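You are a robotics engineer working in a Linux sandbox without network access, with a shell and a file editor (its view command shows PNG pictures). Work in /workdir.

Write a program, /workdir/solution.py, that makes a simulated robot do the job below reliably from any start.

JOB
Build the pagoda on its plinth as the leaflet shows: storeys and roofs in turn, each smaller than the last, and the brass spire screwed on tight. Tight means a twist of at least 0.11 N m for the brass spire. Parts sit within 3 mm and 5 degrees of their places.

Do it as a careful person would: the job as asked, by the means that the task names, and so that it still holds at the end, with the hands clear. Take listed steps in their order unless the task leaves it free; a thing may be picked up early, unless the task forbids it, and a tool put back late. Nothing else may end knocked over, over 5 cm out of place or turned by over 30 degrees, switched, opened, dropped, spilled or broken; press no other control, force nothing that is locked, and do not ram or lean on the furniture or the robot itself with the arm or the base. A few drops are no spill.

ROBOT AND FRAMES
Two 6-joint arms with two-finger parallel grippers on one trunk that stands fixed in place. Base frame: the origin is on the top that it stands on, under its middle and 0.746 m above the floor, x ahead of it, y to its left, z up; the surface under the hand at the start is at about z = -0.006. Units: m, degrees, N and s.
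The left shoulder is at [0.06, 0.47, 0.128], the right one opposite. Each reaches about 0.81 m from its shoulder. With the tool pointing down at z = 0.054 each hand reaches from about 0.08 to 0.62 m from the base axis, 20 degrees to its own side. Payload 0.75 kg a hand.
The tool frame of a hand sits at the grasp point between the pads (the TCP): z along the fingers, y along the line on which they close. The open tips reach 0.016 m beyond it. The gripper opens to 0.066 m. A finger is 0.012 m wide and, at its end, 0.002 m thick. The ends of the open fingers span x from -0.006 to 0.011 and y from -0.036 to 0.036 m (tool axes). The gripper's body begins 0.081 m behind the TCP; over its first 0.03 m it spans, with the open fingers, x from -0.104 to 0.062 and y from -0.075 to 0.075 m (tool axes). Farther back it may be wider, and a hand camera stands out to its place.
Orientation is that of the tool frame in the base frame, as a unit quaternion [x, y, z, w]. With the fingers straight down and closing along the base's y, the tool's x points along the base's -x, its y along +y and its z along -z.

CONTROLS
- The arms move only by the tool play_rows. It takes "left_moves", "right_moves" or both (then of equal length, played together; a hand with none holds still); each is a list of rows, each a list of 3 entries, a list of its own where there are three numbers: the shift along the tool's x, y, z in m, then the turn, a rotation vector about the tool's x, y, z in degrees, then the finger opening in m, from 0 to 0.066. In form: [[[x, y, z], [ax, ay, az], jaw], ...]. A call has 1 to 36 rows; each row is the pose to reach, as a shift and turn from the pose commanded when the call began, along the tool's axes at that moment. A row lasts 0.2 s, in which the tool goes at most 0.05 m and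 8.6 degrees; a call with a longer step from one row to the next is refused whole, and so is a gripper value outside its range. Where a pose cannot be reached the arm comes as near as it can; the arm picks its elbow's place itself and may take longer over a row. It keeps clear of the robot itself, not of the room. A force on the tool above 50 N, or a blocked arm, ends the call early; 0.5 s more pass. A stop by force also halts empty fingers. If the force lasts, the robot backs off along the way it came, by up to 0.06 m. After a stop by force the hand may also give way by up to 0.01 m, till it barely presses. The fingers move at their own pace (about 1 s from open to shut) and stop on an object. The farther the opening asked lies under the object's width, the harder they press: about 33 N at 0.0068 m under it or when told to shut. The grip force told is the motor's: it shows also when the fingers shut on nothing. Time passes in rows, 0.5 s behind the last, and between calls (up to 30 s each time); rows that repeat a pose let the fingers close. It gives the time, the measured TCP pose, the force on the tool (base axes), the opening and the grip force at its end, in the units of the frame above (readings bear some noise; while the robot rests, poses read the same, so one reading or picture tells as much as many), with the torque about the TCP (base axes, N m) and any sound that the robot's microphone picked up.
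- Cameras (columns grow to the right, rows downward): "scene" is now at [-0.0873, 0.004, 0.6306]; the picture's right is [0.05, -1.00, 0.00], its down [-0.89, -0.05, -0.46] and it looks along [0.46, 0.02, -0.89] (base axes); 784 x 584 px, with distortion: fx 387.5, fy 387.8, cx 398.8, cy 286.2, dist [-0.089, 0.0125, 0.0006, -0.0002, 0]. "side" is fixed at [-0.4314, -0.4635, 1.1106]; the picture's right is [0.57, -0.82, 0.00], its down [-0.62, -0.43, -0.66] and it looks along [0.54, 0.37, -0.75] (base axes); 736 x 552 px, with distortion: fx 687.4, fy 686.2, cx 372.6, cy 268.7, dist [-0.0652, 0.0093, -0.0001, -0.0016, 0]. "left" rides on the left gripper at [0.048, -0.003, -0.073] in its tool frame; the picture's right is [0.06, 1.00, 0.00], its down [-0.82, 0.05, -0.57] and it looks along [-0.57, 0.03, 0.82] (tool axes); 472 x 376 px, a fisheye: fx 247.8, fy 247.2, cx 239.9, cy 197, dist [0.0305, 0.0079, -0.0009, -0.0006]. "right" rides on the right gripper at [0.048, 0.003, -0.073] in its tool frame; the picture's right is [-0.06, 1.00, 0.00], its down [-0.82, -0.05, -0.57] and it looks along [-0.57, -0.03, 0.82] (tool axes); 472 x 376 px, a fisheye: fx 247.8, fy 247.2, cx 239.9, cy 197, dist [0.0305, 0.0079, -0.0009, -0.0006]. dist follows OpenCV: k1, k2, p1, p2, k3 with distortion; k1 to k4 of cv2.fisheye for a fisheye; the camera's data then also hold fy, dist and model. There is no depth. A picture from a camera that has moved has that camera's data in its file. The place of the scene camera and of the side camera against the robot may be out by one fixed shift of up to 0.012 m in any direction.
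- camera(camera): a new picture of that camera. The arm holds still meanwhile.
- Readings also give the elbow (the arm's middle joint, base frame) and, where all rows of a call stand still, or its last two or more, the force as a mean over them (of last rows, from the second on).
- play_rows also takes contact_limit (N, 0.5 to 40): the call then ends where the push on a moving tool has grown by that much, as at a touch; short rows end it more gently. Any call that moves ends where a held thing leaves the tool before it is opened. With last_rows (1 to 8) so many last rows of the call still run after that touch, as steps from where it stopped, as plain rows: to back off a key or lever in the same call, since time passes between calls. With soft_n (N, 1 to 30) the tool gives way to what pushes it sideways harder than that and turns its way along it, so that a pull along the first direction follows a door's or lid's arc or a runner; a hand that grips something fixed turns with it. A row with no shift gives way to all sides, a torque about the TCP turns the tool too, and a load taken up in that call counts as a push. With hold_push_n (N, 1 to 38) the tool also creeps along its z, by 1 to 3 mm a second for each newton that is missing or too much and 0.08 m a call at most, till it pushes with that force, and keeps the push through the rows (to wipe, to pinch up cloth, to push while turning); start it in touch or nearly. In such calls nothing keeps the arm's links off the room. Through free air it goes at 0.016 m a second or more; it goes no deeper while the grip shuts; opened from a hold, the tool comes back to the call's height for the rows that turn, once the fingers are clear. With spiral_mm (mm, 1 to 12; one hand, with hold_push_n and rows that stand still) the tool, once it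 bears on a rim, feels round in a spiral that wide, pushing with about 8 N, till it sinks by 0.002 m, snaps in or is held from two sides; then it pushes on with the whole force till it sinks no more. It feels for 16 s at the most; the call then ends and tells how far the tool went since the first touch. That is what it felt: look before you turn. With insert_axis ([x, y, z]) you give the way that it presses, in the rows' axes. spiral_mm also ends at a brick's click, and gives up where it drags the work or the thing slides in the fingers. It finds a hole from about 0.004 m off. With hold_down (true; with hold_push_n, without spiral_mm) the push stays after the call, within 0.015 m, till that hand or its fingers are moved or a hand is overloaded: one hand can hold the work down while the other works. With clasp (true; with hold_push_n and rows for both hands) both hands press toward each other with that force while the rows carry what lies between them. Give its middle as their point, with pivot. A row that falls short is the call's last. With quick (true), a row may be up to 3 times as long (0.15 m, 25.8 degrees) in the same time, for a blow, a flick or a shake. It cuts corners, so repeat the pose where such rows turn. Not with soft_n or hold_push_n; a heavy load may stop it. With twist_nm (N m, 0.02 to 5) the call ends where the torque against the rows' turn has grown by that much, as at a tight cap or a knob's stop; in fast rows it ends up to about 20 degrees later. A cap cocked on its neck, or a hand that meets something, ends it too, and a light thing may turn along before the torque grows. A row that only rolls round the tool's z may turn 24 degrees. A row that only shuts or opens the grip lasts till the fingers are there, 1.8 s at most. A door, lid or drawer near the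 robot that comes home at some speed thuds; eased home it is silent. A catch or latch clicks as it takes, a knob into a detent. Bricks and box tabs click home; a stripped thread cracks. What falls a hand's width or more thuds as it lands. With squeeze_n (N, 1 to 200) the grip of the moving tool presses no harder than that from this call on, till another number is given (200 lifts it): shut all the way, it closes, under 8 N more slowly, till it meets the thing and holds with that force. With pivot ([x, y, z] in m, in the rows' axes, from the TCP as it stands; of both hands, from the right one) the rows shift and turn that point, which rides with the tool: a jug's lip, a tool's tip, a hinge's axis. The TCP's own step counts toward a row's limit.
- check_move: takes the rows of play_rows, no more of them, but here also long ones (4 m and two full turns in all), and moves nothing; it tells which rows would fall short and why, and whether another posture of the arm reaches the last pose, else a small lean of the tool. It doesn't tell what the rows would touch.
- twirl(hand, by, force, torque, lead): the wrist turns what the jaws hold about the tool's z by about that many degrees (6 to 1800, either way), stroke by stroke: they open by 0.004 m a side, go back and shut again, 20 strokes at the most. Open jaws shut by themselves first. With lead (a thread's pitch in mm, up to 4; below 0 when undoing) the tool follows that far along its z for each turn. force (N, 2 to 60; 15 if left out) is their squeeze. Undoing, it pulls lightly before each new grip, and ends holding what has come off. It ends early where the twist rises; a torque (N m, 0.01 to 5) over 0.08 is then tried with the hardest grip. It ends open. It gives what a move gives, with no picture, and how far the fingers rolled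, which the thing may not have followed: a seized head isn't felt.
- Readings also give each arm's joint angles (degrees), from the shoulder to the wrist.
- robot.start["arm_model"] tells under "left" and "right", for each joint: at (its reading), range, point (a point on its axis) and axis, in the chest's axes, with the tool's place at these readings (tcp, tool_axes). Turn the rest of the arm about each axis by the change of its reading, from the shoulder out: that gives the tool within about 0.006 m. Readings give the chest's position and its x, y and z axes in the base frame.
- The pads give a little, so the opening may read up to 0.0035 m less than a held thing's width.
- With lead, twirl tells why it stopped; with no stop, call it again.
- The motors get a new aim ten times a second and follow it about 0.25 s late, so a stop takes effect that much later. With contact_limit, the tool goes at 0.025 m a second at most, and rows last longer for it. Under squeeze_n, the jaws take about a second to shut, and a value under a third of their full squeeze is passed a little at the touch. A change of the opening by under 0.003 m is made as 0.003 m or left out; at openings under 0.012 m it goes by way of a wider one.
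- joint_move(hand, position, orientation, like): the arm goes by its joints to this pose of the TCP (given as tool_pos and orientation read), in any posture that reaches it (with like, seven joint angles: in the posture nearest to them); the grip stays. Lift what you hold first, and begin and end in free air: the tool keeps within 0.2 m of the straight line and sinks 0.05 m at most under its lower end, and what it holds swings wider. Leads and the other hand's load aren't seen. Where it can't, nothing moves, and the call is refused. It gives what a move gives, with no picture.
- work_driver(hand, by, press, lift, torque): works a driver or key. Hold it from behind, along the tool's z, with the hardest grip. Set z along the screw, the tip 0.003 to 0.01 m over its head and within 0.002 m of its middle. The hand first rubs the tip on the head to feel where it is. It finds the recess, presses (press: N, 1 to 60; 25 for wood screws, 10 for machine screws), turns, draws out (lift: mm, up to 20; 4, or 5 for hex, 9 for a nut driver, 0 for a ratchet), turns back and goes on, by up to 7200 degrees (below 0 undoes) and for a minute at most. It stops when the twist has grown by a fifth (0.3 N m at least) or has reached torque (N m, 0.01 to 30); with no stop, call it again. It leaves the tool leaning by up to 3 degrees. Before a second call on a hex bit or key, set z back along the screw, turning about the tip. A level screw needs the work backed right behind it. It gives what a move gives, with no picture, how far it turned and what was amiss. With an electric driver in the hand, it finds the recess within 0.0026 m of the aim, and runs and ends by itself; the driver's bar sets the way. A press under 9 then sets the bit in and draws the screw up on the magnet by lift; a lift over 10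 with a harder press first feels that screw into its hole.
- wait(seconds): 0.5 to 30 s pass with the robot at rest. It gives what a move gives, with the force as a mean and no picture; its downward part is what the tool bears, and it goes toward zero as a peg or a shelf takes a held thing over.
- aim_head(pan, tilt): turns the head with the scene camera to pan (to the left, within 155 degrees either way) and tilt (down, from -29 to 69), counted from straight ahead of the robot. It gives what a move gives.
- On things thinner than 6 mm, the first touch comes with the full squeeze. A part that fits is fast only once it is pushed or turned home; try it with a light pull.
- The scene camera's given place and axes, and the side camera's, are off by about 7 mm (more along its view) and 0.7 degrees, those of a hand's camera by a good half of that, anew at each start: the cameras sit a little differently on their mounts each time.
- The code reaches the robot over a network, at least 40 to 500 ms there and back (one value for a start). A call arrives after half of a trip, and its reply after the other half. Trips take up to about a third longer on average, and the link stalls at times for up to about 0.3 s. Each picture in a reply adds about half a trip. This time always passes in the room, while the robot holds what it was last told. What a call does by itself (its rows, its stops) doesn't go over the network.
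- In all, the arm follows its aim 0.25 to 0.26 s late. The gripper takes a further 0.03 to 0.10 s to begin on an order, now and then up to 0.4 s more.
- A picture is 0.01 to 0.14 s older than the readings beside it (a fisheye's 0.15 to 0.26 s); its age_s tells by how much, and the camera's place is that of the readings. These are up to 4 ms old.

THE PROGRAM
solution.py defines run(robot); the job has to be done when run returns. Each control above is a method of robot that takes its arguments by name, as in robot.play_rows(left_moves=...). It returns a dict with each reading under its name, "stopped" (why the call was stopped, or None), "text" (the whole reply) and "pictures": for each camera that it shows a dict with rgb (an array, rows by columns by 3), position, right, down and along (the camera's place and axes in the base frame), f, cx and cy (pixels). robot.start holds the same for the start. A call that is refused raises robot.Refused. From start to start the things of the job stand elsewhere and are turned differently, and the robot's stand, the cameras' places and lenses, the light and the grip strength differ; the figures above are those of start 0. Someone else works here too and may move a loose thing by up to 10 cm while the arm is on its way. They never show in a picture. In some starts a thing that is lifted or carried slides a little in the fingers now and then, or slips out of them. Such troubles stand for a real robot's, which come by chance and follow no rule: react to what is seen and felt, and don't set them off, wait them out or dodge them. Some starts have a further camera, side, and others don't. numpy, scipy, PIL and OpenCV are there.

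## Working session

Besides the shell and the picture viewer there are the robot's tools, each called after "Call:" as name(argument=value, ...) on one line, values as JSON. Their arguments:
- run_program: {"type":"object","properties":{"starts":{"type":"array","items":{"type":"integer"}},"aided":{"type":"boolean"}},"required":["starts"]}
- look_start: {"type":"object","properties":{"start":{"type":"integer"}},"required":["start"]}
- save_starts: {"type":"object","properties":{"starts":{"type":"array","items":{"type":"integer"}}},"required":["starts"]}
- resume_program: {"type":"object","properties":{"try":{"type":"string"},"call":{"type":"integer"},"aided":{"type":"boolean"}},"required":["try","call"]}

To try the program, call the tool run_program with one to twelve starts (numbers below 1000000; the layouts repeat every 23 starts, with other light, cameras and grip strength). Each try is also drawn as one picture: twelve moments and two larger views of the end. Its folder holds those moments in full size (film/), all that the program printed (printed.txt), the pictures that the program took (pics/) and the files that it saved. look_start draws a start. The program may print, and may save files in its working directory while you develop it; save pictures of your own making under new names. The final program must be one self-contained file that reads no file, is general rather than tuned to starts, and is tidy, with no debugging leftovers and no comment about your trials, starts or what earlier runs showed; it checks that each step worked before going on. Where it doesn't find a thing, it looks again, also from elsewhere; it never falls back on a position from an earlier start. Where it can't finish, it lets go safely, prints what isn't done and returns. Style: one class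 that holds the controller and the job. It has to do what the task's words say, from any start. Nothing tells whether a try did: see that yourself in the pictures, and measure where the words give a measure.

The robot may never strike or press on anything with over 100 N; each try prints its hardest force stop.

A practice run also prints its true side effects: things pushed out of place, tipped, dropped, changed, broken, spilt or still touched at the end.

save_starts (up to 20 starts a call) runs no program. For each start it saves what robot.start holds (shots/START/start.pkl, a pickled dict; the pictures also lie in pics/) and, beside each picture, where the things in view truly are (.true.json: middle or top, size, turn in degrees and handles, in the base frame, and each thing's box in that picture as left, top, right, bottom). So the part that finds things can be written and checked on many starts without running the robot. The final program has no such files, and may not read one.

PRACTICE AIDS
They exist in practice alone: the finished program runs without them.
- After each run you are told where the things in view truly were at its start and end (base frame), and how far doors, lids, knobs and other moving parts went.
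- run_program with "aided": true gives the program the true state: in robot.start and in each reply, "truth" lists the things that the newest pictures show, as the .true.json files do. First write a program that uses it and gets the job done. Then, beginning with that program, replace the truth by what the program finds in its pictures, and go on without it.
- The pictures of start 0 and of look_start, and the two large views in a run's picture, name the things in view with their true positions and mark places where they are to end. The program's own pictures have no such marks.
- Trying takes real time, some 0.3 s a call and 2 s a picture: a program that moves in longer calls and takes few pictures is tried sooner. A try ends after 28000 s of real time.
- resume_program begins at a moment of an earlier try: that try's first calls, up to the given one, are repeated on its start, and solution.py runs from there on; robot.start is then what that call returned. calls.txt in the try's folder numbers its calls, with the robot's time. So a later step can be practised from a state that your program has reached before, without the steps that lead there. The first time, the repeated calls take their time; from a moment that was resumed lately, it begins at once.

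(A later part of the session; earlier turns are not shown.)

```bash
cd /workdir && sed -n 520,1000p solution.py
```

```text
    """The leaning leaflet as a box, by the line where its paper meets the table."""
    top = top_view(view, (0.55, 0, table), 0.55)
    paper = np.where(top.seen, top.grey * (1 - 0.5 * top.dark), 0.4).astype(np.float32)
    x, y = np.meshgrid(*[np.arange(-0.3, 0.301, CELL)] * 2, indexing='ij')
    best = (0.35, None)
    for yaw in range(-36, 37, 2):
        back, side = carry(turn('z', -yaw), np.stack([x, y, 0 * x], -1)).transpose(2, 0, 1)[:2]
        strip = (np.abs(back) < 0.02) & (np.abs(side) < 0.205)
        ends = (back > 0) & (back < 0.04) & (np.abs(side) > 0.23) & (np.abs(side) < 0.28)
        kernel = np.sign(back) * strip / (strip.sum() / 2) - 0.6 * ends / ends.sum()
        score = cv2.filter2D(paper, -1, kernel.astype(np.float32))[:, 70:-70]
        if score.max() > best[0]:
            place = top.places[:, 70:-70][np.unravel_index(score.argmax(), score.shape)]
            best = (score.max(), pose(place) @ turn('z', yaw))
    return None if best[1] is None else box(best[1] @ turn('y', 18) @ pose((0.03, 0, 0.135)), 0.03, 0.215, 0.145)


# The arms

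SHOULDERS = {'left': np.array([0.06, 0.47, 0.1278]), 'right': np.array([0.06, -0.47, 0.1278])}
OTHER = {'left': 'right', 'right': 'left'}
UPPER, CRANK, FORE, HAND = np.hypot(0.3, 0.06), np.arctan2(0.06, 0.3), 0.3, 0.1998
LOWEST, HIGHEST = np.radians([[-168, -98, 24, -165, 18, -168], [168, 65, 170, 165, 122, 168]])
STOPS = np.radians([[-174, -103, 17, -174, 5, -174], [174, 69, 177, 174, 125, 174]])
STIFFNESS = np.array([43, 265, 227, 78, 37, 10.4])


def forward(hand, q):
    """Tool poses of joint angles (any number of them)."""
    q = np.asarray(q)
    T = pose(SHOULDERS[hand])
    for j, (a, b), link in zip(range(6), [(0, 1), (2, 0), (2, 0), (0, 1), (2, 0), (0, 1)],
                               [(0, 0, 0), (0.06, 0, 0.3), (0, 0, FORE), (0, 0, 0), (0, 0, 0), (0, 0, HAND)]):
        joint = np.tile(np.eye(4), q.shape[:-1] + (1, 1))
        joint[..., a, a] = joint[..., b, b] = np.cos(q[..., j])
        joint[..., b, a], joint[..., a, b] = np.sin(q[..., j]), -np.sin(q[..., j])
        T = T @ joint @ pose(link)
    return T


def solve(hand, T, reached=False):
    """Joint angles of tool poses (any number of them); not a number where the arm is too short, unless it is there."""
    wrist = T[..., :3, 3] - HAND * T[..., :3, 2] - SHOULDERS[hand]
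    waist, out = np.arctan2(wrist[..., 1], wrist[..., 0]), np.hypot(wrist[..., 0], wrist[..., 1])
    cosine = ((wrist ** 2).sum(-1) - UPPER ** 2 - FORE ** 2) / (2 * UPPER * FORE)
    bend = np.arccos(np.minimum(cosine, 0.993) if reached else np.where(np.abs(cosine) <= 1, cosine, np.nan))
    lean = np.arctan2(out, wrist[..., 2]) - np.arctan2(FORE * np.sin(bend), UPPER + FORE * np.cos(bend))
    c, s, ca, sa = np.cos(waist), np.sin(waist), np.cos(lean + bend), np.sin(lean + bend)
    M = np.stack([c * ca, s * ca, -sa, -s, c, 0 * c, c * sa, s * sa, ca], -1).reshape(*c.shape, 3, 3) @ T[..., :3, :3]
    return np.stack([waist, lean - CRANK, bend + CRANK, np.arctan2(M[..., 1, 2], M[..., 0, 2]),
                     np.arccos(np.clip(M[..., 2, 2], -1, 1)), np.arctan2(M[..., 2, 1], -M[..., 2, 0])], -1)


def slack(hand, T, trim=0):
    """Degrees left to the nearest joint limit at each pose; negative out of reach."""
    q = solve(hand, np.asarray(T)) - trim
    return np.nan_to_num(np.degrees(np.minimum(q - LOWEST, HIGHEST - q).min(-1)), nan=-90)


def downward(place, yaw=0, pitch=0):
    """A tool pose with the fingers down, then tipped forward by pitch and turned by yaw."""
    return pose(place) @ turn('z', yaw) @ turn('y', 180 - pitch)


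def lifted(T, height):
    return pose((0, 0, height)) @ T


def heading(T):
    """Degrees by which a pose is turned about the vertical."""
    return np.degrees(np.arctan2(T[1, 0] - T[0, 1], T[0, 0] + T[1, 1]))


def upright(T):
    """The same place and heading, standing level."""
    return pose(T[:3, 3]) @ turn('z', heading(T))


def quartered(T, like):
    """The quarter turn of a square part's pose that is nearest to like."""
    return max((T @ turn('z', a) for a in QUARTERS), key=lambda Q: np.sum(Q[:3, :3] * like[:3, :3]))


def apart(a, b):
    """Distance (m) and angle (degrees) between two poses."""
    step = untwist(inv(a) @ b)
    return np.linalg.norm(step[:3]), np.degrees(np.linalg.norm(step[3:]))


def line(hand, start, end, stride=0.04, swing=7.5):
    """Joint angles from just after start to end, no more than stride (m) and swing (degrees) apart at the tool."""
    tools = forward(hand, np.linspace(start, end, 9))
    steps = np.array([apart(a, b) for a, b in zip(tools, tools[1:])]).max(0) * 8
    return np.linspace(start, end, int(max(steps / (stride, swing))) + 2)[1:]


def droop(hand, q):
    """How far the soft joints typically hang beyond their command."""
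    reach = np.linalg.norm((forward(hand, q)[..., :2, 3] - SHOULDERS[hand][:2]), axis=-1)
    return np.radians(np.multiply.outer(reach, [0, 2.1, 0, 0, 0, 0]) + [0, 0, 0.45, 0, 0, 0])


def bearing(hand, q, push):
    """How far the command has to lie beyond the joints for the tool to bear straight down with this force."""
    rise = np.stack([(forward(hand, q + 1e-5 * e) - forward(hand, q))[..., 2, 3] for e in np.eye(6)], -1) / 1e-5
    return -push * rise / STIFFNESS


def read_pose(reply, hand):
    return pose(reply[hand + '_tool_pos'], Rotation.from_quat(reply[hand + '_orientation']).as_matrix())


def facing(direction):
    """Axes whose z runs along direction."""
    return np.linalg.svd(np.array([direction]))[2][::-1].T


# Room taken up

HAND_BALLS = np.array([(0, 0, -105, 42), (2, 52, -96, 35), (2, -52, -96, 35), (-45, 0, -132, 27), (-86, 0, -119, 34),
                       (44, 0, -85, 22), (0, 0, -150, 40), (0, 0, -200, 45)]) / 1000
FINGER_BALLS = np.array([(4, 2, 11, 6), (4, 6, -3, 11), (2, 10, -24, 17), (0, 15, -55, 26)]) / 1000
UPPER_ARM = slice(22, 26)


def arm_balls(hand, tools, gap=OPEN):
    """Centres and radii of balls that cover the arm at these tool poses; the fingers come first."""
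    q = solve(hand, tools)
    lean, fingers = q[..., 1] + CRANK, FINGER_BALLS + (0, gap / 2, 0, 0)
    along = np.stack([np.cos(q[..., 0]) * np.sin(lean), np.sin(q[..., 0]) * np.sin(lean), np.cos(lean)], -1)
    elbow = SHOULDERS[hand] + UPPER * along
    local = np.vstack([fingers, fingers * (1, -1, 1, 1), HAND_BALLS])
    centres = carry_each(tools, local[:, :3])
    fore = centres[..., -1:, :] + np.linspace(0.17, 1, 6)[:, None] * (elbow[..., None, :] - centres[..., -1:, :])
    upper = SHOULDERS[hand] + np.linspace(0.2, 0.8, 4)[:, None] * (elbow[..., None, :] - SHOULDERS[hand])
    return np.concatenate([centres, fore, upper], -2), np.r_[local[:, 3], [0.042] * 6, [0.055] * 4]


def box(T, *half):
    return SimpleNamespace(pose=T, half=np.array(half, float))


# The robot's own stand: the arms' plates and bases, and the post of the head.
FIXED = [box(pose((0.005, y, 0)), 0.167, 0.103, 0.012) for y in (-0.47, 0.47)]
FIXED += [box(pose((0.06, y, 0.07)), 0.072, 0.072, 0.08) for y in (-0.47, 0.47)]
FIXED += [box(pose((-0.075, y, 0.04)), 0.065, 0.05, 0.04) for y in (-0.47, 0.47)]
FIXED += [box(pose((0, 0, 0.035)) @ turn('z', a), 0.052, 0.022, 0.04) for a in (0, 45, 90, 135)]
FIXED += [box(pose((-0.09, 0, 0.26)) @ turn('y', -27), 0.035, 0.035, 0.22)]
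HEAD = box(pose((-0.13, 0, 0.62)), 0.1, 0.1, 0.16)


def clearance(boxes, centres, radii):
    """Distance of each ball from each box (last axis)."""
    back = inv(np.array([b.pose for b in boxes]))
    local = (centres @ back[:, :3, :3].reshape(-1, 3).T).reshape(*centres.shape[:-1], len(boxes), 3) + back[:, :3, 3]
    beyond = np.abs(local) - [b.half for b in boxes]
    return np.linalg.norm(np.maximum(beyond, 0), axis=-1) + np.minimum(beyond.max(-1), 0) - radii[:, None]


def cover(view, boxes=(), centres=(), radii=()):
    """The pixels that these boxes and balls cover."""
    mask, back = np.zeros(view.hidden.shape, np.uint8), inv(view.pose)
    corners = np.stack(np.meshgrid(*[(-1, 1)] * 3), -1).reshape(-1, 3)
    for b in boxes:
        X = carry(back @ b.pose, corners * b.half)
        if X[:, 2].min() > 0.02:
            cv2.fillConvexPoly(mask, cv2.convexHull(project(view, X).astype(np.int32)), 1)
    for centre, radius in zip(centres, radii):
        X = carry(back, centre)
        if X[2] > max(radius, 0.4 * np.linalg.norm(X)):
            scale = view.focal[0] / (np.linalg.norm(X) if view.fisheye else X[2])
            cv2.circle(mask, project(view, X).astype(int).tolist(), int(radius * scale), 1, -1)
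    return mask > 0


PLATE = lathe(4, [(102, 0, SLATE), (102, 8, SLATE), (0, 8, SLATE)])
PLATES = [(PLATE, pose((x, y, -0.012))) for x in (0.068, -0.056) for y in (-0.47, 0.47)]


def part_boxes(k, T):
    part = PARTS[k]
    if part.stuff == BRASS:
        return [box(T @ pose((0, 0, 0.027)), 0.01, 0.01, 0.028)]
    slab = {STONE: 0.018, RED: 0.03, SLATE: 0.008}[part.stuff]
    core = {STONE: 0.048, RED: part.half, SLATE: 0.6 * part.half}[part.stuff]
    blocks = (part.half, slab), (core, part.rise), (0.008, part.rise + 0.01)
    return [box(T @ pose((0, 0, z / 2)), half, half, z / 2) for half, z in blocks]


def part_balls(k):
    """Centres of the small balls that stand for a carried part, in its own axes."""
    if k == SPIRE:
        return np.outer(np.linspace(0.008, 0.05, 5), (0, 0, 1))
    return np.vstack([lattice(PARTS[k].half - 0.003, (PARTS[k].half - 0.003) / 2, (0.008,)), (0, 0, 0.032)])


# The job

PARK = {hand: downward((0.3, SHOULDERS[hand][1], 0.28)) for hand in SHOULDERS}
DOWN = np.array([0, 0, -1.0])
TIPS = pose((0.0045, 0, 0.0169))  # The ends of the pads in the tool's axes.
STICTION = np.radians([0.35, 0.65, 0.45, 0.15, 0.15, 0.15])  # How far a command leads a joint before that moves.
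SNUG, ENOUGH, TIGHT = 0.16, 0.2, 0.27  # Twists on the spire as they read (N m), with the wrist's friction in them.
LEAD = 0.001  # The pitch of the spire's thread.
PLAY = 2.9  # Degrees that a part can turn either way on its peg.
NOTHING = (np.zeros((0, 3)), np.zeros(0))  # No balls to keep clear of.


def grip(k, yaw, pitch):
    """Tool pose in a part's axes, with the pads' ends on its middle."""
    if k == SPIRE:
        return spire_grip(yaw, pitch)
    depth = PARTS[k].tips + 0.005 * min(abs(np.sin(np.radians(pitch))), 0.6)
    ahead = 0.005 / max(np.cos(np.radians(pitch)), 0.8)
    return downward((0, 0, depth + 0.005), yaw, pitch) @ pose((0, 0, ahead)) @ inv(TIPS)


def spire_grip(yaw, pitch):
    """Tool pose in the spire's axes: its foot is at the pads' middle from the side, on the wrist's axis from above."""
    if abs(pitch) > 45:
        return downward((0, 0, 0.009), yaw, pitch) @ pose((-0.0045, 0, -0.0124))
    return downward((0, 0, 0.0085 + 0.008 * np.sin(np.radians(pitch))), yaw, pitch) @ pose((0, 0, -0.0105))


def opening(k):
    return min(OPEN, PARTS[k].width + 0.018)


def way_out(k, T, tool):
    """The shift that takes the fingers from a grip on the part at T to just over it."""
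    up = unit(tool[:3, 1] * (DOWN @ tool[:3, 1]) - DOWN)
    corners = carry(T, lattice(PARTS[k].width / 2, PARTS[k].width, (0, PARTS[k].rise)))
    return up * (0.02 if k == SPIRE else ((corners - (tool @ TIPS)[:3, 3]) @ up).max() + 0.006)


def lies(T):
    return T[2, 2] < 0.7


def leaning(T):
    """The rotation vector that lays a square part flat on its nearest face."""
    axis = T[:3, np.abs(T[2, :3]).argmax()]
    return unit(np.cross(DOWN, axis * np.sign(axis[2]))) * np.arccos(min(abs(axis[2]), 1))


def settled(k, T, limit=8):
    """The nearest pose in which a part rests on a level top, unless it leans by more degrees than limit."""
    if k == SPIRE:
        resting = turn('z', np.degrees(np.arctan2(T[1, 2], T[0, 2]))) @ LYING if lies(T) else upright(T)
    else:
        resting = twist(np.r_[0, 0, 0, leaning(T)]) @ T if np.linalg.norm(leaning(T)) < np.radians(limit) else T
    return pose(carry(T, (0, 0, 0.009)) - 0.009 * resting[:3, 2], resting[:3, :3])


def setting(grasp, face):
    """The pose on a spot from which a gripped part settles on this face; None if the hand cannot tip that far."""
    face = np.copysign(face, grasp.pitch)
    lean = grasp.pitch - face - np.clip(grasp.pitch - face, -40, 53)
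    if abs(lean) > (10 if face else 25):
        return None
    T = turn('y', face + lean) @ turn('z', -grasp.yaw)
    return lifted(T, -carry(T, PARTS[grasp.k].shape.edges[:, 0])[:, 2].min())


class Builder:
    """Stacks the pagoda with both arms, steering each move by the cameras."""

    def __init__(self, robot):
        self.robot = robot
        self.read, self.gap, self.aim, self.mount = {}, {}, {}, {}
        self.jaw = dict.fromkeys(SHOULDERS, OPEN)
        self.held = dict.fromkeys(SHOULDERS)
        self.trim = {hand: np.zeros(6) for hand in SHOULDERS}
        self.unsure = {hand: np.diag(np.radians([1.3, 0.9, 1.1, 2.5, 2.5, 2.5]) ** 2) for hand in SHOULDERS}
        self.places, self.stack = {}, [np.eye(4)]
        self.fallen, self.missed, self.shunned = {}, [], []
        self.table, self.leaflet, self.floor = 0.0, None, None
        self.head, self.head_fix, self.seat, self.home = None, np.eye(4), None, None
        self.clasp, self.screwed, self.torque, self.tops = None, False, 0.0, []
        self.troubles = 0
        self.note(robot.start)

    # Moving the arms

    def note(self, reply):
        for hand in SHOULDERS:
            if hand + '_tool_pos' in reply:
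                self.read[hand] = solve(hand, read_pose(reply, hand), reached=True)
                self.gap[hand] = reply[hand + '_finger_gap']
        self.reply = reply
        return reply

    def tool(self, hand):
        """Where the tool truly is: its reading, with the joints' learnt offsets."""
        return forward(hand, self.read[hand] + self.trim[hand])

    def push(self, hand):
        """How hard the tool seems to bear down; the joints' friction shows in it too."""
        return self.reply[hand + '_wrist_force'][2]

    def joints(self, hand, T):
        return solve(hand, T) - self.trim[hand]

    def command(self, hand, q):
        """Command joint angles outright, whereas rows count from the last command; tells whether the arm went there."""
        T = forward(hand, np.clip(q, *STOPS))
        try:
            self.note(self.robot.joint_move(hand=hand, position=T[:3, 3].tolist(),
                                            orientation=Rotation.from_matrix(T[:3, :3]).as_quat().tolist(),
                                            like=list(self.reply[hand + '_joint angles'])))
        except self.robot.Refused:
            return False
        self.aim[hand] = self.read[hand] if self.reply['stopped'] else solve(hand, T)
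        return True

    def reset(self, hand):
        """Go up a little to a command that is known exactly."""
        if not self.held[hand] and self.jaw[hand] < OPEN:
            self.jaw[hand] = OPEN
            self.note(self.robot.play_rows(**{hand + '_moves': [[[0, 0, 0], [0, 0, 0], OPEN]] * 2}))
        q = self.read[hand]
        straight = lifted(forward(hand, q), 0.02)
        ways = [solve(hand, straight)] * bool(slack(hand, straight) > -3) + [q - np.radians([0, 3, 0, 0, 0, 0])]
        if not any(self.command(hand, way) for way in ways):
            self.aim[hand] = q - droop(hand, q)

    def follow(self, hand, path, **options):
        """Command these joint angles, one a row."""
        if not np.isfinite(path).all():
            raise RuntimeError(f'the {hand} arm is at the end of its reach')
        path = np.clip(path, *STOPS)
        for at in range(0, len(path), 20):
            back = inv(forward(hand, self.aim[hand]))
            steps = [untwist(back @ T) for T in forward(hand, path[at:at + 20])]
            rows = [[step[:3].tolist(), np.degrees(step[3:]).tolist(), float(self.jaw[hand])] for step in steps]
            reply = self.note(self.robot.play_rows(**{hand + '_moves': rows}, **options))
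            self.aim[hand] = path[at:at + 20][-1]
            if reply['stopped'] or any('out of reach' in key for key in reply):
                self.reset(hand)
                raise RuntimeError(f'the {hand} arm stopped short: {reply["stopped"] or "out of reach"}')

    def play(self, hand, stops, jaw=None, stride=0.04, rest=1):
        """Go through these joint angles one after the other."""
        self.jaw[hand] = self.jaw[hand] if jaw is None else jaw
        path = [self.aim[hand]]
        for q in stops:
            path += list(line(hand, path[-1], q, stride)) + [q] * rest
        self.follow(hand, path[1:])

    def fingers(self, hand, jaw):
        self.play(hand, [self.aim[hand]], jaw, rest=2)

    def shift(self, hand, step, onward=False):
        """Move the tool straight by step; unless that goes onward, take up the friction of joints that turn back."""
        change = self.joints(hand, pose(step) @ self.tool(hand)) - self.read[hand]
        if not np.isfinite(change).all():
            raise RuntimeError(f'the {hand} arm is at the end of its reach')
        slip = self.aim[hand] + droop(hand, self.read[hand]) - self.read[hand]
        turning = (slip * change < 0) & (np.abs(change) > 0.5 * STICTION)
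        free = 0 if onward else turning * np.sign(change) * 1.6 * STICTION
        self.play(hand, [self.aim[hand] + free + change * share for share in (0.1, 0.4, 0.7, 1, 1)], rest=0)

    def approach(self, hand, goal, point=(0, 0, 0.016), within=0.0009):
        """Settle on goal from above, with each joint's friction taken up the way that it goes on downward."""
        q = self.joints(hand, goal)
        trend = self.joints(hand, lifted(goal, -0.008)) - q
        if not np.isfinite(trend).all():
            raise RuntimeError(f'the {hand} arm cannot reach its goal')
        way = np.sign(trend)
        lead, now = way * STICTION - droop(hand, q), self.aim[hand] - self.read[hand]
        if np.abs(now - lead).max() < np.radians(0.7) and apart(goal, self.tool(hand))[0] < 0.012:
            lead = np.r_[now[:3], lead[3:]]
        for attempt in range(6):
            back = q + lead - trend - way * (2 * STICTION + np.radians(0.25))
            down = [q + lead - trend * share for share in (0.6, 0.25, 0, 0)]
            self.play(hand, [back, back] + down, rest=0, stride=0.025)
            miss = carry(goal, point) - carry(self.tool(hand), point)
            if np.linalg.norm(miss * (1, 1, 0.5)) < within * (1 + 0.1 * attempt):
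                break
            lead = lead + (q - self.read[hand]) * (0.9, 0.9, 0.9, 0.5, 0.5, 0.5) / (1 + 0.5 * attempt)
        return way * STICTION

    # Keeping clear

    def next_seat(self):
        """Where the next part belongs, in the plinth's axes."""
        return self.stack[-1] @ pose((0, 0, PARTS[len(self.stack) - 1].rise))

    def level(self, k):
        """Base-frame pose of a built part, or of the seat for the next one."""
        return self.places[0] @ (self.stack[k] if k < len(self.stack) else self.next_seat())

    def poses(self, without=()):
        poses = {**self.places, **{k: self.level(k) for k in range(len(self.stack)) if 0 in self.places}}
        return {k: T for k, T in poses.items() if k not in without}

    def fixtures(self):
        return FIXED + [self.leaflet] if self.leaflet else FIXED

    def things(self, without=()):
        return [b for k, T in self.poses(without).items() for b in part_boxes(k, T)]

    def balls(self, hand, tools=None, gap=OPEN):
        tools, load = self.tool(hand) if tools is None else tools, self.held[hand]
        centres, radii = arm_balls(hand, tools, load.width if load else gap)
        if load:
            points = carry_each(tools, carry(load.pose, part_balls(load.k)))
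            centres, radii = np.concatenate([centres, points], -2), np.r_[radii, [0.008] * points.shape[-2]]
        return centres, radii

    def room(self, hand, tools, without=(), gap=OPEN, other=None, low=False):
        """The least distance of arm and load from anything at each tool pose; with low, fingers may near the table."""
        centres, radii = self.balls(hand, np.asarray(tools), gap)
        gaps = clearance(self.fixtures() + [HEAD] + self.things(without), centres, radii).min(-1)
        gaps[..., UPPER_ARM] = 1
        height = centres[..., 2] - radii - self.table
        height[..., :8] += low
        height[..., UPPER_ARM.stop:] += low
        gaps = np.minimum(gaps, height)
        far, sizes = self.balls(OTHER[hand]) if other is None else other
        if len(far):
            between = (np.linalg.norm(centres[..., None, :] - far, axis=-1) - sizes).min(-1) - radii
            gaps = np.minimum(gaps, between - 0.02)
        return np.nan_to_num(gaps.min(-1), nan=-1)

    def berth(self, hand, tools, without=()):
        """The least distance of the arm behind its fingers from the tower, which a touch on an eave would topple."""
        hull = [box(self.level(k), PARTS[k].half, PARTS[k].half, 0.03)
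                for k in range(2, len(self.stack), 2) if k not in without]
        centres, radii = arm_balls(hand, tools)
        return clearance(hull, centres[..., 8:, :], radii[8:]).min((-2, -1)) if hull else 1

    def travel(self, hand, goal):
        """Take the cheapest way to goal that keeps clear of everything known."""
        ends = [self.read[hand] + self.trim[hand], solve(hand, goal)]
        if not np.isfinite(ends).all():
            raise RuntimeError(f'the {hand} arm cannot reach its goal')
        nodes = list(ends)
        for T in forward(hand, ends):
            inward = unit((SHOULDERS[hand] - T[:3, 3]) * (1, 1, 0))
            nodes += [solve(hand, pose(pull * inward - rise * DOWN) @ T) for rise in (0, 0.03, 0.07, 0.13, 0.2, 0.28)
                      for pull in (0, 0.08, 0.18) if rise or pull]
            nodes += [solve(hand, pose(side * np.cross(T[:3, 1], DOWN) - 0.02 * DOWN) @ T) for side in (-0.07, 0.07)]
        for share in (0, 0.5, 1):
            middle = ends[0] + share * (ends[1] - ends[0])
            for out, z in ((0.25, 0.2), (0.25, 0.38), (0.4, 0.15), (0.4, 0.33)):
                q = solve(hand, downward(SHOULDERS[hand] * (1, 1, 0) + (out, 0, z)))
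                nodes.append(np.r_[middle[0], q[1:5], middle[5]])
        nodes = np.array(ends + [np.clip(q, LOWEST, HIGHEST) for q in nodes[2:] if np.isfinite(q).all()])
        tools = forward(hand, nodes)[:, :3, 3]
        cost = np.linalg.norm(tools[:, None] - tools, axis=-1) + 0.1 * np.abs(nodes[:, None] - nodes).max(-1) + 0.05
        least, fresh, limit = {}, True, min(0.004, *self.room(hand, forward(hand, ends)) - 0.003)
        while fresh:
            before, route = dijkstra(cost, indices=0, return_predecessors=True)[1], [1]
            while route[0]:
                route.insert(0, before[route[0]])
            legs = list(zip(route, route[1:]))
            fresh = [leg for leg in legs if leg not in least]
            for a, b in fresh:
                gaps = self.room(hand, forward(hand, line(hand, nodes[a], nodes[b], 0.015)))
                least[a, b] = gaps.min()
                cost[a, b] += 0.1 * np.sum(np.maximum(1 - gaps / 0.035, 0) ** 3) + 5 * (gaps.min() < limit)
        if min(least[leg] for leg in legs) < limit:
            raise RuntimeError(f'no free way for the {hand} arm')
        stops, here = nodes[route[1:]] - self.trim[hand], self.read[hand] - droop(hand, self.read[hand])
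        if np.any(np.abs(self.aim[hand] - here) > STICTION + np.radians(0.5)):  # Rows can fall a little short untold.
            self.command(hand, here)
        self.play(hand, stops - droop(hand, stops), stride=0.03 if self.held[hand] else 0.04)

    def park(self, hands=SHOULDERS):
        for hand in sorted(hands, key=lambda hand: -self.tool(hand)[2, 3]):
            if apart(self.tool(hand), PARK[hand])[0] > 0.04:
                self.travel(hand, PARK[hand])

    # Seeing

    def look(self, camera):
        view = make_view(self.robot.camera(camera=camera)['pictures'][camera])
        if camera in self.mount:
            view.pose = self.tool(camera) @ self.mount[camera]
            view.hidden = finger_mask(view, self.mount[camera], self.gap[camera])
```

```bash
cd /workdir && sed -n 1000,1460p solution.py
```

```text
            view.hidden = finger_mask(view, self.mount[camera], self.gap[camera])
        elif camera == 'scene':
            view.pose = view.pose @ self.head_fix
            view.known = cover(view, self.fixtures())
            for hand in SHOULDERS:
                view.hidden |= cover(view, (), *self.balls(hand))
        return view

    def calibrate(self):
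        """Find how the three cameras sit: the hands' by their fingers, the head's by the arms' base plates."""
        for hand in SHOULDERS:
            self.reset(hand)
            self.fingers(hand, OPEN)
            views = []
            for T in (downward(PARK[hand][:3, 3] + (0.06, -0.3 * SHOULDERS[hand][1], 0), 0, -15), PARK[hand]):
                self.travel(hand, T)
                views.append(self.look(hand))
            self.mount[hand] = find_mount(views, inv(forward(hand, self.read[hand])) @ views[-1].pose)
        self.turn_head(0, 62)
        view = self.look('scene')
        view.hidden |= cover(view, FIXED[2:])
        lever = np.eye(6)
        lever[:3, 3:] = np.cross(view.pose[:3, 3], np.eye(3)).T
        shifts = lattice(0.032, 0.004, np.arange(-0.032, 0.033, 0.008))
        doubt = lever @ spread(0.012, 0.012, 0.6, 0.6) @ lever.T
        plates = search(view, PLATES, [turn('z', a) for a in (-1, 0, 1)], shifts, doubt)
        if plates.score > 0.5:
            self.head_fix = inv(plates.pose @ view.pose)

    def turn_head(self, pan, tilt):
        if self.head != (pan, tilt):
            self.note(self.robot.aim_head(pan=pan, tilt=tilt))
            self.head = (pan, tilt)

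    def built(self):
        """The built parts as a group in the plinth's axes."""
        return [(PARTS[k].shape, T) for k, T in enumerate(self.stack)]

    def survey(self, needed):
        """Note all that the head sees on the table, and search for those needed parts that it misses."""
        self.park()
        seen, views = {}, []
        for direction in ((0, 62), (30, 58), (-30, 58), (0, 45)):
            self.turn_head(*direction)
            view = self.look('scene')
            if self.leaflet is None:
                self.leaflet = find_leaflet(view, self.table)
                view.known = cover(view, self.fixtures())
            if len(self.stack) > 1 and not views:
                self.follow_tower(view)
                self.recount(view)
            loose = list(range(len(self.stack), SPIRE + 1)) + [0] * (len(self.stack) == 1)
            view.known |= cover(view, self.things(loose))
            fits = find_parts(view, [k for k in loose if k not in seen], (0.25, 0, self.table), 0.62)
            if self.floor is None and len(fits) > 3:
                self.table = float(np.median([(view.pose @ f.pose)[2, 3] for k, f in fits.items() if k != SPIRE]))
            if not views:
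                self.floor = top_view(view, (0.25, 0, self.table), 0.62)
            for k, found in fits.items():
                T, eye = view.pose @ found.pose, view.pose[:3, 3]
                if k in self.places and (k == SPIRE or k in self.fallen) and apart(T, self.places[k])[0] < 0.055:
                    T = self.places[k]
                elif k != SPIRE:
                    T = pose(eye + (T[:3, 3] - eye) * (self.table - eye[2]) / (T[2, 3] - eye[2]), upright(T)[:3, :3])
                if self.credible(k, T):
                    seen[k] = T
            self.places.update(seen)
            if all(k in self.places for k in (needed if views else loose)):
                return
            views.append(view)
        for k in needed:
            if k not in self.places and not any(self.find_fallen(view, k, (0.25, 0), 0.62) for view in views):
                self.sweep(k)

    def credible(self, k, T):
        """Whether a part can stand there on the table: clear of the plinth, and not where it was sought in vain."""
        beside = np.abs((inv(self.places[0]) @ T)[:2, 3]).max() - PARTS[0].half if k and 0 in self.places else 1
        return beside > PARTS[k].half / 2 and not any(k == j and apart(T, vain)[0] < 0.012 for j, vain in self.missed)

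    def lose(self, k):
        """Forget where a part is, so that it is sought anew, on any face."""
        self.fallen[k] = self.places.pop(k)
        self.missed.append((k, self.fallen[k]))

    def neighbours(self, view, k, place):
        """The other parts round a place, as bodies in a camera's frame."""
        return [(PARTS[j].shape, inv(view.pose) @ T) for j, T in self.poses([k]).items()
                if np.linalg.norm(T[:2, 3] - place[:2]) < 0.14]

    def find_fallen(self, view, k, centre, span):
        """Look for a storey or roof that has tumbled, on the table or on the tower; tells whether it is there."""
        if not 0 < k < SPIRE:
            return False
        view.known |= cover(view, self.things([k]))
        places = [T[:3, 3] - 0.022 * DOWN for T in spots(view, PARTS[k].stuff, np.r_[centre, self.table], span, 4)]
        if 0 in self.places:
            places.append(self.level(len(self.stack))[:3, 3] - 0.022 * DOWN)
        fits = [find_tumbled(view, k, place, self.neighbours(view, k, place)) for place in places]
        fits = [found for found in fits if found.score > 0.5 and found.support > 50 and coloured(view, k, found.pose)]
        if fits:
            self.places[k] = self.fallen[k] = settled(k, view.pose @ max(fits, key=evidence).pose)
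        return bool(fits)

    def follow_tower(self, view):
        """Find the tower again in the head's picture, also if it has been pushed."""
        for span, step, yaws in ((0.01, 0.002, [0]), (0.12, 0.004, range(-40, 41, 10))):
            guesses = [self.places[0] @ turn('z', yaw) for yaw in yaws]
            found = search(view, self.built(), guesses, lattice(span, step), spread(0.004, 0.002, 0.5, 3))
            if found.score > 0.5:
                T = upright(view.pose @ found.pose)
                T[2, 3] = self.table
                self.places[0] = T
                return

    def see_level(self, view, k, poses):
        """Fit a built part, however it is twisted, in the head's picture, among the others at these poses."""
        others = [(PARTS[j].shape, inv(view.pose) @ T) for j, T in enumerate(poses) if j != k]
        return search(view, alone(k), [self.level(k) @ turn('z', a) for a in range(-30, 31, 3)],
                      lattice(0.004, 0.002), spread(0.002, 0.001, 0.3, 4), others)

    def recount(self, view):
        """Count the top parts as loose again where they no longer stand on the tower."""
        for k in range(min(len(self.stack), SPIRE) - 1, 0, -1):
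            if self.see_level(view, k, [self.level(j) for j in range(len(self.stack))]).score > 0.3:
                return
            self.stack, self.screwed, self.tops = self.stack[:k], False, []

    def sweep(self, k):
        """Search the table for a part with the hands' cameras, from where it was last on."""
        self.missed = []
        last = self.fallen.get(k, pose((0.5, 0, 0)))[:2, 3]
        one_side = (0.5, 0.08), (0.3, 0.2), (0.5, 0.35), (0.1, 0.2), (0.3, 0.55), (-0.08, 0.22)
        centres = [(x, side * y) for side in (1, -1) for x, y in one_side]
        for x, y in sorted(centres + [(0.25, 0), last], key=lambda centre: np.linalg.norm(centre - last)):
            hand = 'left' if y > 0 else 'right'
            tools = np.array([downward((x, y, z), yaw, pitch) @ pose((0, 0, -0.15)) for z in (0, 0.06)
                              for yaw in range(0, 360, 20) for pitch in (15, 35, 50)])
            ease = np.minimum(slack(hand, tools) / 12, self.room(hand, tools, other=NOTHING) / 0.03)
            if ease.max() < 0.5:
                continue
            self.park([OTHER[hand]])
            self.travel(hand, tools[ease.argmax()])
            view = self.look(hand)
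            view.known = cover(view, self.fixtures() + self.things())
            found = find_parts(view, [k], (x, y, self.table), 0.22).get(k)
            if found:
                self.places[k] = settled(k, view.pose @ found.pose)
            if found or self.find_fallen(view, k, (x, y), 0.22):
                self.park()
                return
        raise RuntimeError(f'cannot find the {PARTS[k].name}')

    def sight(self, hand, view, group, guess, span, vague, others=(), learn=False):
        """Fit a group near its guess in a hand's picture; with learn, what differs corrects the joints' offsets."""
        q = self.read[hand] + self.trim[hand]
        moves = forward(hand, q) @ inv(forward(hand, q + 1e-5 * np.eye(6)))
        J = np.stack([untwist(inv(guess) @ move @ guess) for move in moves], 1) / 1e-5
        doubt = J @ self.unsure[hand] @ J.T + vague
        values, axes = np.linalg.eigh(doubt[3:, 3:])
        leans = [np.sqrt(value) * axis for value, axis in zip(values, axes.T) if value > 0.03 ** 2]
        guesses = [guess] + [guess @ twist(np.r_[0, 0, 0, s * lean]) for lean in leans for s in (-1.3, 1.3)]
        shifts = lattice(span, 0.0035, (-0.3 * span, 0, 0.3 * span)) @ facing(guess[:3, 3] - view.pose[:3, 3]).T
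        found = search(view, group, guesses, shifts, doubt, others, keep=3)
        if learn and found.score > 0.4:
            self.learn(hand, J, untwist(inv(guess) @ view.pose @ found.pose), vague + 3 * found.doubt)
            view.pose = self.tool(hand) @ self.mount[hand]
        return found

    def learn(self, hand, J, miss, noise):
        total = inv(J @ self.unsure[hand] @ J.T + noise)
        if miss @ total @ miss < 30:
            gain = self.unsure[hand] @ J.T @ total
            self.trim[hand] = self.trim[hand] + gain @ miss
            self.unsure[hand] = self.unsure[hand] - gain @ J @ self.unsure[hand] + np.eye(6) * np.radians(0.12) ** 2

    def locate(self, hand, k, first):
        """Find a loose part with the hand's camera, also where it has been moved to; tells how far that is."""
        view, group, guess = self.look(hand), alone(k), self.places[k]
        fallen, middle = k in self.fallen and k != SPIRE, carry(guess, (0, 0, 0.015))
        others = self.neighbours(view, k, middle) if fallen else []
        if k == SPIRE:
            fits = [find_spire(view, np.r_[middle[:2], self.table], 0.036 if first else 0.01)]
        else:
            vague = spread(0.005, 0.004, 0.5 + 3 * fallen, 2) if first else spread(0.003, 0.003, 0.5 + fallen, 1)
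            span = 0.035 if first else 0.007
            fits = [self.sight(hand, view, group, guess, span, vague, others, learn=first and not fallen)]
        if fits[0].score < 0.5:
            view.known = cover(view, self.things([k]))
            fits += find_parts(view, [k], np.r_[middle[:2], self.table], 0.16).values()
        if first and k != SPIRE and (fallen or fits[-1].score < 0.45):
            fits.append(find_tumbled(view, k, middle, others))
        found = max(fits, key=evidence)
        if found.score < PARTS[k].sure:
            self.lose(k)
            raise RuntimeError(f'the {PARTS[k].name} is not where it was')
        self.places[k] = quartered(settled(k, view.pose @ found.pose), guess)
        if np.linalg.norm((guess - self.places[k])[2, :3]) > 0.3:
            self.fallen[k] = guess
            raise RuntimeError(f'the {PARTS[k].name} rests another way')
        return apart(guess, self.places[k])[0]

    # Picking up and putting down

    def merit(self, hand, grips, k, without=(), jaw=None):
        """How easily the arm takes each of these grips on a part and leaves upward: below 0 it cannot, 1 is ample."""
        grips = np.asarray(grips)
        ease = np.min([slack(hand, lifted(grips, rise), self.trim[hand]) for rise in (-0.005, 0.05)], 0) / 12
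        ease = np.minimum(ease, 1.5 - 2.6 * np.abs(grips[..., 2, 1]))
        able = ease > 0
        if able.any():
            room = self.room(hand, grips[able], [k, *without], jaw or opening(k), NOTHING, True)
            berth = self.berth(hand, grips[able], without)
            ease[able] = np.minimum(ease[able], np.minimum(0.15 + room / 0.03, berth / 0.05))
        return np.minimum(ease, 1 + 0.02 * ease)

    def grasps(self, k, T, pitches, without=(), jaw=None):
        """For each hand and pitch, the best grip on the part at T; those that went wrong before count less."""
        best = {}
        for hand in SHOULDERS:
            for pitch in pitches:
                holds = np.array([grip(k, yaw, pitch) for yaw in PARTS[k].yaws])
                tools = T @ holds
                q, slant = np.nan_to_num(solve(hand, tools)), np.arccos(np.clip(-tools[:, 2, 2], -1, 1))
                taste = 1 - 0.03 * np.abs(q[:, 5] + q[:, 3]) - 0.17 * np.abs(slant - 0.26) - 0.06 * (pitch < 0)
                taste -= 2 * np.minimum(tools[:, 2, 1] ** 2, 0.2)
                for shunned in [tool for side, tool in self.shunned if side == hand]:
                    taste *= [0.4 if np.all(np.less(apart(shunned, tool), (0.03, 15))) else 1 for tool in tools]
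                ease = self.merit(hand, tools, k, without, jaw)
                ease = np.where(ease > 0, ease * taste, ease)
                at = ease.argmax()
                best[hand, pitch] = SimpleNamespace(k=k, hand=hand, yaw=PARTS[k].yaws[at], pitch=pitch, hold=holds[at],
                                                    width=PARTS[k].width, jaw=jaw or opening(k), ease=ease[at])
        return best

    def fetch(self, k, takers):
        """Pick a part up with the best of the takers, which rate (hand, pitch), and tell that grip.

        If none of them serves, the part is only moved to a handier spot or face."""
        picks = self.grasps(k, self.places[k], PARTS[k].pitches)
        enough = min(0.3, 0.7 * max(takers.values()))
        if enough <= 0:
            raise RuntimeError(f'no hand can set the {PARTS[k].name}')
        takers = {key: ease for key, ease in takers.items() if ease > enough}
        grasp = picks[max(takers, key=lambda key: min(picks[key].ease, takers[key]))]
        if grasp.ease < 0.3 and self.rehandle(picks, list(takers), 1.5 * max(grasp.ease, 0)):
            return None
        if grasp.ease <= 0:
            self.lose(k)
            raise RuntimeError(f'no hand can take the {PARTS[k].name}')
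        self.pick(grasp)
        return grasp

    def rehandle(self, picks, takers, least):
        """Put a part upright where a taker can have it, or on a face that leads there; tells whether it could."""
        k = next(iter(picks.values())).k
        for enough in (max(least, 0.35), least):
            heirs = takers
            for face in PARTS[k].faces:
                able = [grasp for grasp in picks.values() if setting(grasp, face) is not None]
                able.sort(key=lambda grasp: 0.005 * abs(abs(grasp.pitch) - face) - min(grasp.ease, 0.7))
                for grasp in [grasp for grasp in able if grasp.ease > enough][:5]:
                    spot = self.best_spot(grasp, face, self.places[k][:3, 3], heirs)
                    if spot is not None:
                        self.pick(grasp)
                        self.put_down(grasp.hand, spot)
                        return True
                heirs = [(grasp.hand, grasp.pitch) for grasp in able]
        return False

    def pick(self, grasp):
        """Take a loose part with this grip."""
        hand, k, part = grasp.hand, grasp.k, PARTS[grasp.k]
        self.shunned.append((hand, self.places[k] @ grasp.hold))
        near = False
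        for _ in range(8):
            goal = self.places[k] @ grasp.hold
            over = way_out(k, self.places[k], goal)
            if self.merit(hand, [goal], k, jaw=grasp.jaw)[0] < min(0.25, grasp.ease - 0.2):
                raise RuntimeError(f'the {part.name} needs another grip')
            if not near:
                self.travel(hand, pose(over - 0.035 * DOWN) @ goal)
                near = self.locate(hand, k, True) < 0.03
                continue
            self.approach(hand, pose(over) @ goal, within=0.0012)
            if self.locate(hand, k, False) > 0.02:
                raise RuntimeError(f'the {part.name} has been moved')
            miss = (inv(pose(over) @ self.places[k] @ grasp.hold @ TIPS) @ self.tool(hand) @ TIPS)[:3, 3]
            if abs(miss[1]) < 0.0015 + 0.1 * (grasp.jaw - grasp.width) and np.linalg.norm(miss) < 0.004:
                break
        else:
            raise RuntimeError(f'cannot settle over the {part.name}')
        if self.descend(hand, self.places[k] @ grasp.hold, unit(over), grasp.jaw) > 0.005 + 0.01 * abs(goal[2, 1]):
            self.shift(hand, 1.5 * over)
            raise RuntimeError(f'the fingers met the {part.name}')
        self.fingers(hand, 0)
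        if not -0.006 < self.gap[hand] - grasp.width < 0.002:
            self.release(hand)
            raise RuntimeError(f'missed the {part.name}')
        self.shunned.pop()
        self.fallen.pop(k, None)
        self.held[hand], grasp.pose = grasp, inv(self.tool(hand)) @ self.places.pop(k)
        self.shift(hand, -0.03 * DOWN)
        self.check_hold(hand)

    def descend(self, hand, goal, up, jaw):
        """Narrow the fingers and take them down to goal, in short steps at the end; tells how far short they stay."""
        short, free = (self.tool(hand) - goal)[:3, 3] @ up, min(self.push(hand), 5)
        self.fingers(hand, jaw)
        for _ in range(5):
            if short < 0.0012 or self.push(hand) > free + 6:
                break
            self.shift(hand, -max(short - 0.006, min(short, 0.003)) * up)
            short = (self.tool(hand) - goal)[:3, 3] @ up
        return short

    def holds(self, hand):
        return bool(self.held[hand]) and self.gap[hand] > self.held[hand].width - 0.007

    def check_hold(self, hand):
        """Make sure that the part is still between the fingers, and measure how it sits there."""
        load = self.held[hand]
        if not self.holds(hand):
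            raise RuntimeError(f'the {PARTS[load.k].name} slipped out')
        view, group = self.look(hand), [(PARTS[load.k].shape, np.eye(4))]
        guesses = [self.tool(hand) @ TIPS @ turn('y', a) @ inv(TIPS) @ load.pose for a in range(-15, 16, 5)]
        shifts = lattice(0.008, 0.002, (-0.008, -0.004, 0, 0.004))
        found = search(view, group, guesses, shifts, spread(0.003, 0.003, 2, 2), keep=3)
        if found.score > 0.4:
            load.pose = self.mount[hand] @ found.pose
        return view

    def release(self, hand):
        load, self.held[hand] = self.held[hand], None
        if load:
            self.places[load.k] = settled(load.k, self.tool(hand) @ load.pose, 45)
        self.fingers(hand, min(OPEN, self.gap[hand] + 0.022))
        self.shift(hand, -0.035 * DOWN)
        self.jaw[hand] = OPEN

    def lower(self, hand, most, step=0.003, hardest=14):
        """Go down in short steps until the load is borne and a nudge sinks it no farther; then ease the pressure."""
        level, free = self.tool(hand)[2, 3], max(self.push(hand), 0)
        for _ in np.arange(0, most, step):
            self.shift(hand, step * DOWN, onward=True)
            level -= step
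            if self.push(hand) > free + hardest:
                break
            if self.tool(hand)[2, 3] > level + 0.003:
                aim, stuck = self.aim[hand], self.tool(hand)[2, 3]
                self.play(hand, [aim + bearing(hand, aim, 5), aim], rest=2)
                if self.tool(hand)[2, 3] > stuck - 0.0015:
                    break
        self.ease_off(hand, free + 6)

    def ease_off(self, hand, push):
        """Take the pressure back to about push, if it is clearly more."""
        if self.push(hand) > push + 4:
            self.play(hand, [self.aim[hand] - bearing(hand, self.aim[hand], self.push(hand) - push)])

    def put_down(self, hand, spot):
        load = self.held[hand]
        self.travel(hand, lifted(spot, 0.035) @ inv(load.pose))
        self.check_hold(hand)
        self.approach(hand, lifted(spot, 0.008) @ inv(load.pose), within=0.003)
        self.lower(hand, 0.024, hardest=9)
        self.release(hand)

    def free_spots(self, radius, without):
        """Places on the bare table with this much room round them."""
        top = self.floor
        bare = top.seen & (top.grey < 0.5) & (np.abs(top.red) < 0.3) & (top.light > -0.3)
        bare = cv2.morphologyEx(bare.astype(np.uint8), cv2.MORPH_CLOSE, disc(0.005))
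        wide = cv2.distanceTransform(bare, cv2.DIST_L2, 5) * CELL > radius
        places = top.places[::10, ::10][wide[::10, ::10]]
        return places[clearance(self.things(without), places + (0, 0, 0.01), np.full(len(places), radius)).min(-1) > 0]

    def best_spot(self, grasp, face, near, heirs=()):
        """A pose on the free table in which to let a part go onto this face, handy also for an heir (hand, pitch)."""
        k, rest, best = grasp.k, setting(grasp, face), (0.4 if heirs else 0.1, None)
        turns = np.array([turn('z', a) for a in range(0, 360, 30)])
        later = {}
        for hand, pitch in heirs:
            later.setdefault(hand, []).extend(settled(k, rest, 45) @ grip(k, yaw, pitch) for yaw in PARTS[k].yaws)
        places = self.free_spots(1.42 * max(PARTS[k].half, 0.028) + 0.02, [k])
        for place in sorted(places, key=lambda place: np.linalg.norm(place - near)):
            ways = pose(place) @ turns
            ease = self.merit(grasp.hand, ways @ rest @ grasp.hold, k)
            if later and ease.max() > best[0]:
                afterwards = [self.merit(hand, ways[:, None] @ later[hand], k).max(1) for hand in later]
                ease = np.minimum(ease, np.max(afterwards, 0))
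            if ease.max() > best[0]:
                best = (ease.max(), ways[ease.argmax()] @ rest)
            if best[0] > 0.8:
                break
        return best[1]

    # Stacking

    def watch_pose(self, hand, target, obstacle):
        """A pose from which this hand's camera sees target from the side, clear of the obstacle's balls."""
        tools, taste = [], []
        for yaw, slope in product(range(0, 360, 12), (15, 22, 32, 42)):
            sight = downward((0, 0, 0), yaw, 90 - slope)[:3, 2]
            behind = target + np.outer(np.linspace(0.1, 0.7, 13), sight)
            dark = clearance(FIXED, behind[behind[:, 2] > -0.03], np.zeros(1)).min(initial=1)
            for lean, distance in product((14, 22, 30), (0.21, 0.24, 0.28, 0.32)):
                T = downward(target - distance * sight, yaw, 90 - slope - lean)
                tools.append(T @ pose(-self.mount[hand][:3, 3]))
                taste.append(-0.02 * abs(slope - 32) - 5 * distance - 0.01 * lean + 3 * min(dark, 0.1))
        tools = np.array(tools)
        ease = np.minimum(slack(hand, tools) / 6, 1)
        able = ease > 0
        ease[able] = np.minimum(ease[able], self.room(hand, tools[able], other=obstacle) / 0.035)
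        if ease.max() < 0.2:
            raise RuntimeError('no pose to watch from')
        return tools[np.argmax(np.where(ease > 0.2, ease + taste, -9))]

    def tower(self):
        """The built parts under the spire as a group in the axes of the seat on top of them."""
        back = inv(self.level(min(len(self.stack), SPIRE))) @ self.places[0]
        return [(shape, back @ T) for shape, T in self.built()[:SPIRE]]

    def find_seat(self, eye, view, others=()):
        """Search this hand's picture for the tower, and note where the next seat is."""
        guess, vague = self.level(len(self.stack)), spread(0.004, 0.004, 0.6, 1.5)
        found = self.sight(eye, view, self.tower(), guess, 0.035, vague, others, learn=True)
        if found.score < 0.35:
            raise RuntimeError('the tower is not as expected')
        self.seat = view.pose @ found.pose

    def see_seat(self, view, others, doubt=spread(0.0015, 0.0001, 0.03, 0.6)):
        """The pose of the next seat in a hand's picture; before a resting camera it can only have slid."""
        tower, guess = self.tower(), inv(view.pose) @ self.seat
        others = [(shape, guess @ T) for shape, T in tower[:-4]] + others
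        found = fit(view, tower[-4:], guess, doubt, others, reaches=(5, 3, 2, 2))
        if found.score < 0.35:
            slid = search(view, tower[-4:], [self.seat], lattice(0.009, 0.0015), doubt, others)
            found = max(found, slid, key=evidence)
        if found.score < 0.22:
            raise RuntimeError('the tower is not as expected')
        self.seat = view.pose @ found.pose
        return found.pose

    def see_part(self, view, group, guess, span):
        """The pose of a part over the tower in the watching hand's picture, also if it has slid in the fingers."""
        others = [(shape, inv(view.pose) @ self.seat @ T) for shape, T in self.tower()]
        for reach in sorted({span, 0.03}):
            shifts = lattice(reach, 0.003, (-0.008, 0, 0.008)) @ facing(guess[:3, 3] - view.pose[:3, 3]).T
            found = search(view, group, [guess], shifts, spread(0.005, 0.005, 2, 2), others)
            if found.score > 0.35:
                return found.pose
        raise RuntimeError('cannot see the part over the tower')

    def handful(self, hand):
        """The held part and the fingers as a group in the part's axes."""
        load = self.held[hand]
        return [(PARTS[load.k].shape, np.eye(4)), (finger_solids(self.gap[hand]), inv(load.pose))]

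    def offset(self, hand, span=0.006, trust=1):
        """The held part's pose in the axes of its seat, as the other hand's camera sees the two.
```

```bash
cd /workdir && sed -n 1460,1532p solution.py; cp solution.py final_061.py
```

```text
        With a trust under 1, this picture is averaged with the earlier ones."""
        load, view, group = self.held[hand], self.look(OTHER[hand]), self.handful(hand)
        guess = inv(view.pose) @ load.bias @ self.tool(hand) @ load.pose
        seen = guess @ twist(trust * untwist(inv(guess) @ self.see_part(view, group, view.pose @ guess, span)))
        load.bias = view.pose @ seen @ inv(self.tool(hand) @ load.pose)
        return inv(self.see_seat(view, [(shape, seen @ T) for shape, T in group])) @ seen

    def nudge(self, hand, step, within):
        """Move the held part by a step in its own axes."""
        held = self.held[hand].pose
        self.approach(hand, self.tool(hand) @ held @ step @ inv(held), held[:3, 3], within)

    def align(self, hand, spin):
        """Bring the held part just over its peg; tells how high it then is over its seat."""
        load, hover = self.held[hand], pose((0, 0, 0.015)) @ spin
        for attempt in range(9):
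            offset = self.offset(hand, 0.006 if attempt else 0.03, 1 / max(attempt - 1, 1))
            miss = untwist(offset @ inv(spin))
            near = np.linalg.norm(miss[:2]) < 0.0007 + 0.0002 * attempt and 0.0115 < miss[2] < 0.019
            square = np.degrees(abs(miss[5])) < 1 + 0.15 * attempt and np.degrees(np.linalg.norm(miss[3:5])) < 2.5
            if attempt and near and square:
                return miss[2]
            share = 0.7 if apart(offset, hover)[0] < 0.005 else 1
            self.nudge(hand, twist(share * untwist(inv(offset) @ hover)), 0.0009)
        raise RuntimeError(f'cannot line the {PARTS[load.k].name} up')

    def place(self, hand, quarter):
        """Set the held part on the tower while the other hand watches, and see that it sits."""
        load, eye, spin = self.held[hand], OTHER[hand], turn('z', quarter)
        k, load.bias = load.k, np.eye(4)
        seat = self.level(k)
        tools = np.array([lifted(seat @ spin, z) @ inv(load.pose) for z in (0.05, 0)])
        self.shunned.append((hand, tools[1]))
        self.travel(hand, tools[0])
        centres, radii = self.balls(hand, tools)
        self.travel(eye, self.watch_pose(eye, seat[:3, 3], (np.vstack(centres), np.tile(radii, 2))))
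        view = self.look(eye)
        carried = inv(view.pose) @ self.tool(hand) @ load.pose
        self.find_seat(eye, view, [(shape, carried @ T) for shape, T in self.handful(hand)])
        toward = unit((inv(self.seat) @ view.pose)[:3, 3] * (1, 1, 0))
        for aside in (0, 0.002, 0.004, -0.002, -0.004):
            self.check_hold(hand)
            self.lower(hand, self.align(hand, pose(aside * toward) @ spin) + 0.008)
            height = self.offset(hand)[2, 3]
            if height < 0.005:
                break
            if not aside and height < 0.01:  # On top of the peg, a part that seems lower is nearer than it seems.
                toward = -toward
            self.shift(hand, -0.018 * DOWN)
        else:
            raise RuntimeError(f'the {PARTS[k].name} does not go onto its peg')
        self.release(hand)
        view = self.look(eye)
        seen = self.see_part(view, alone(k), self.seat, 0.009)
        distance, angle = apart(self.see_seat(view, [(PARTS[k].shape, seen)]), seen)
        if distance > 0.006 or angle > 6:
            raise RuntimeError(f'the {PARTS[k].name} does not sit')
        del self.places[k], self.shunned[-1]
        self.stack.append(self.next_seat())

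    def add(self, k):
        """Take one storey or roof to the tower, or a step nearer to it."""
        self.survey([0, k])
        self.home = self.places[0]
        seats = self.grasps(k, self.level(k), FROM_ABOVE, range(k))
        grasp = self.fetch(k, {key: seat.ease for key, seat in seats.items()})
        if grasp:
            self.place(grasp.hand, seats[grasp.hand, grasp.pitch].yaw - grasp.yaw)

    # The spire

    def stance(self, hand, rise):
```

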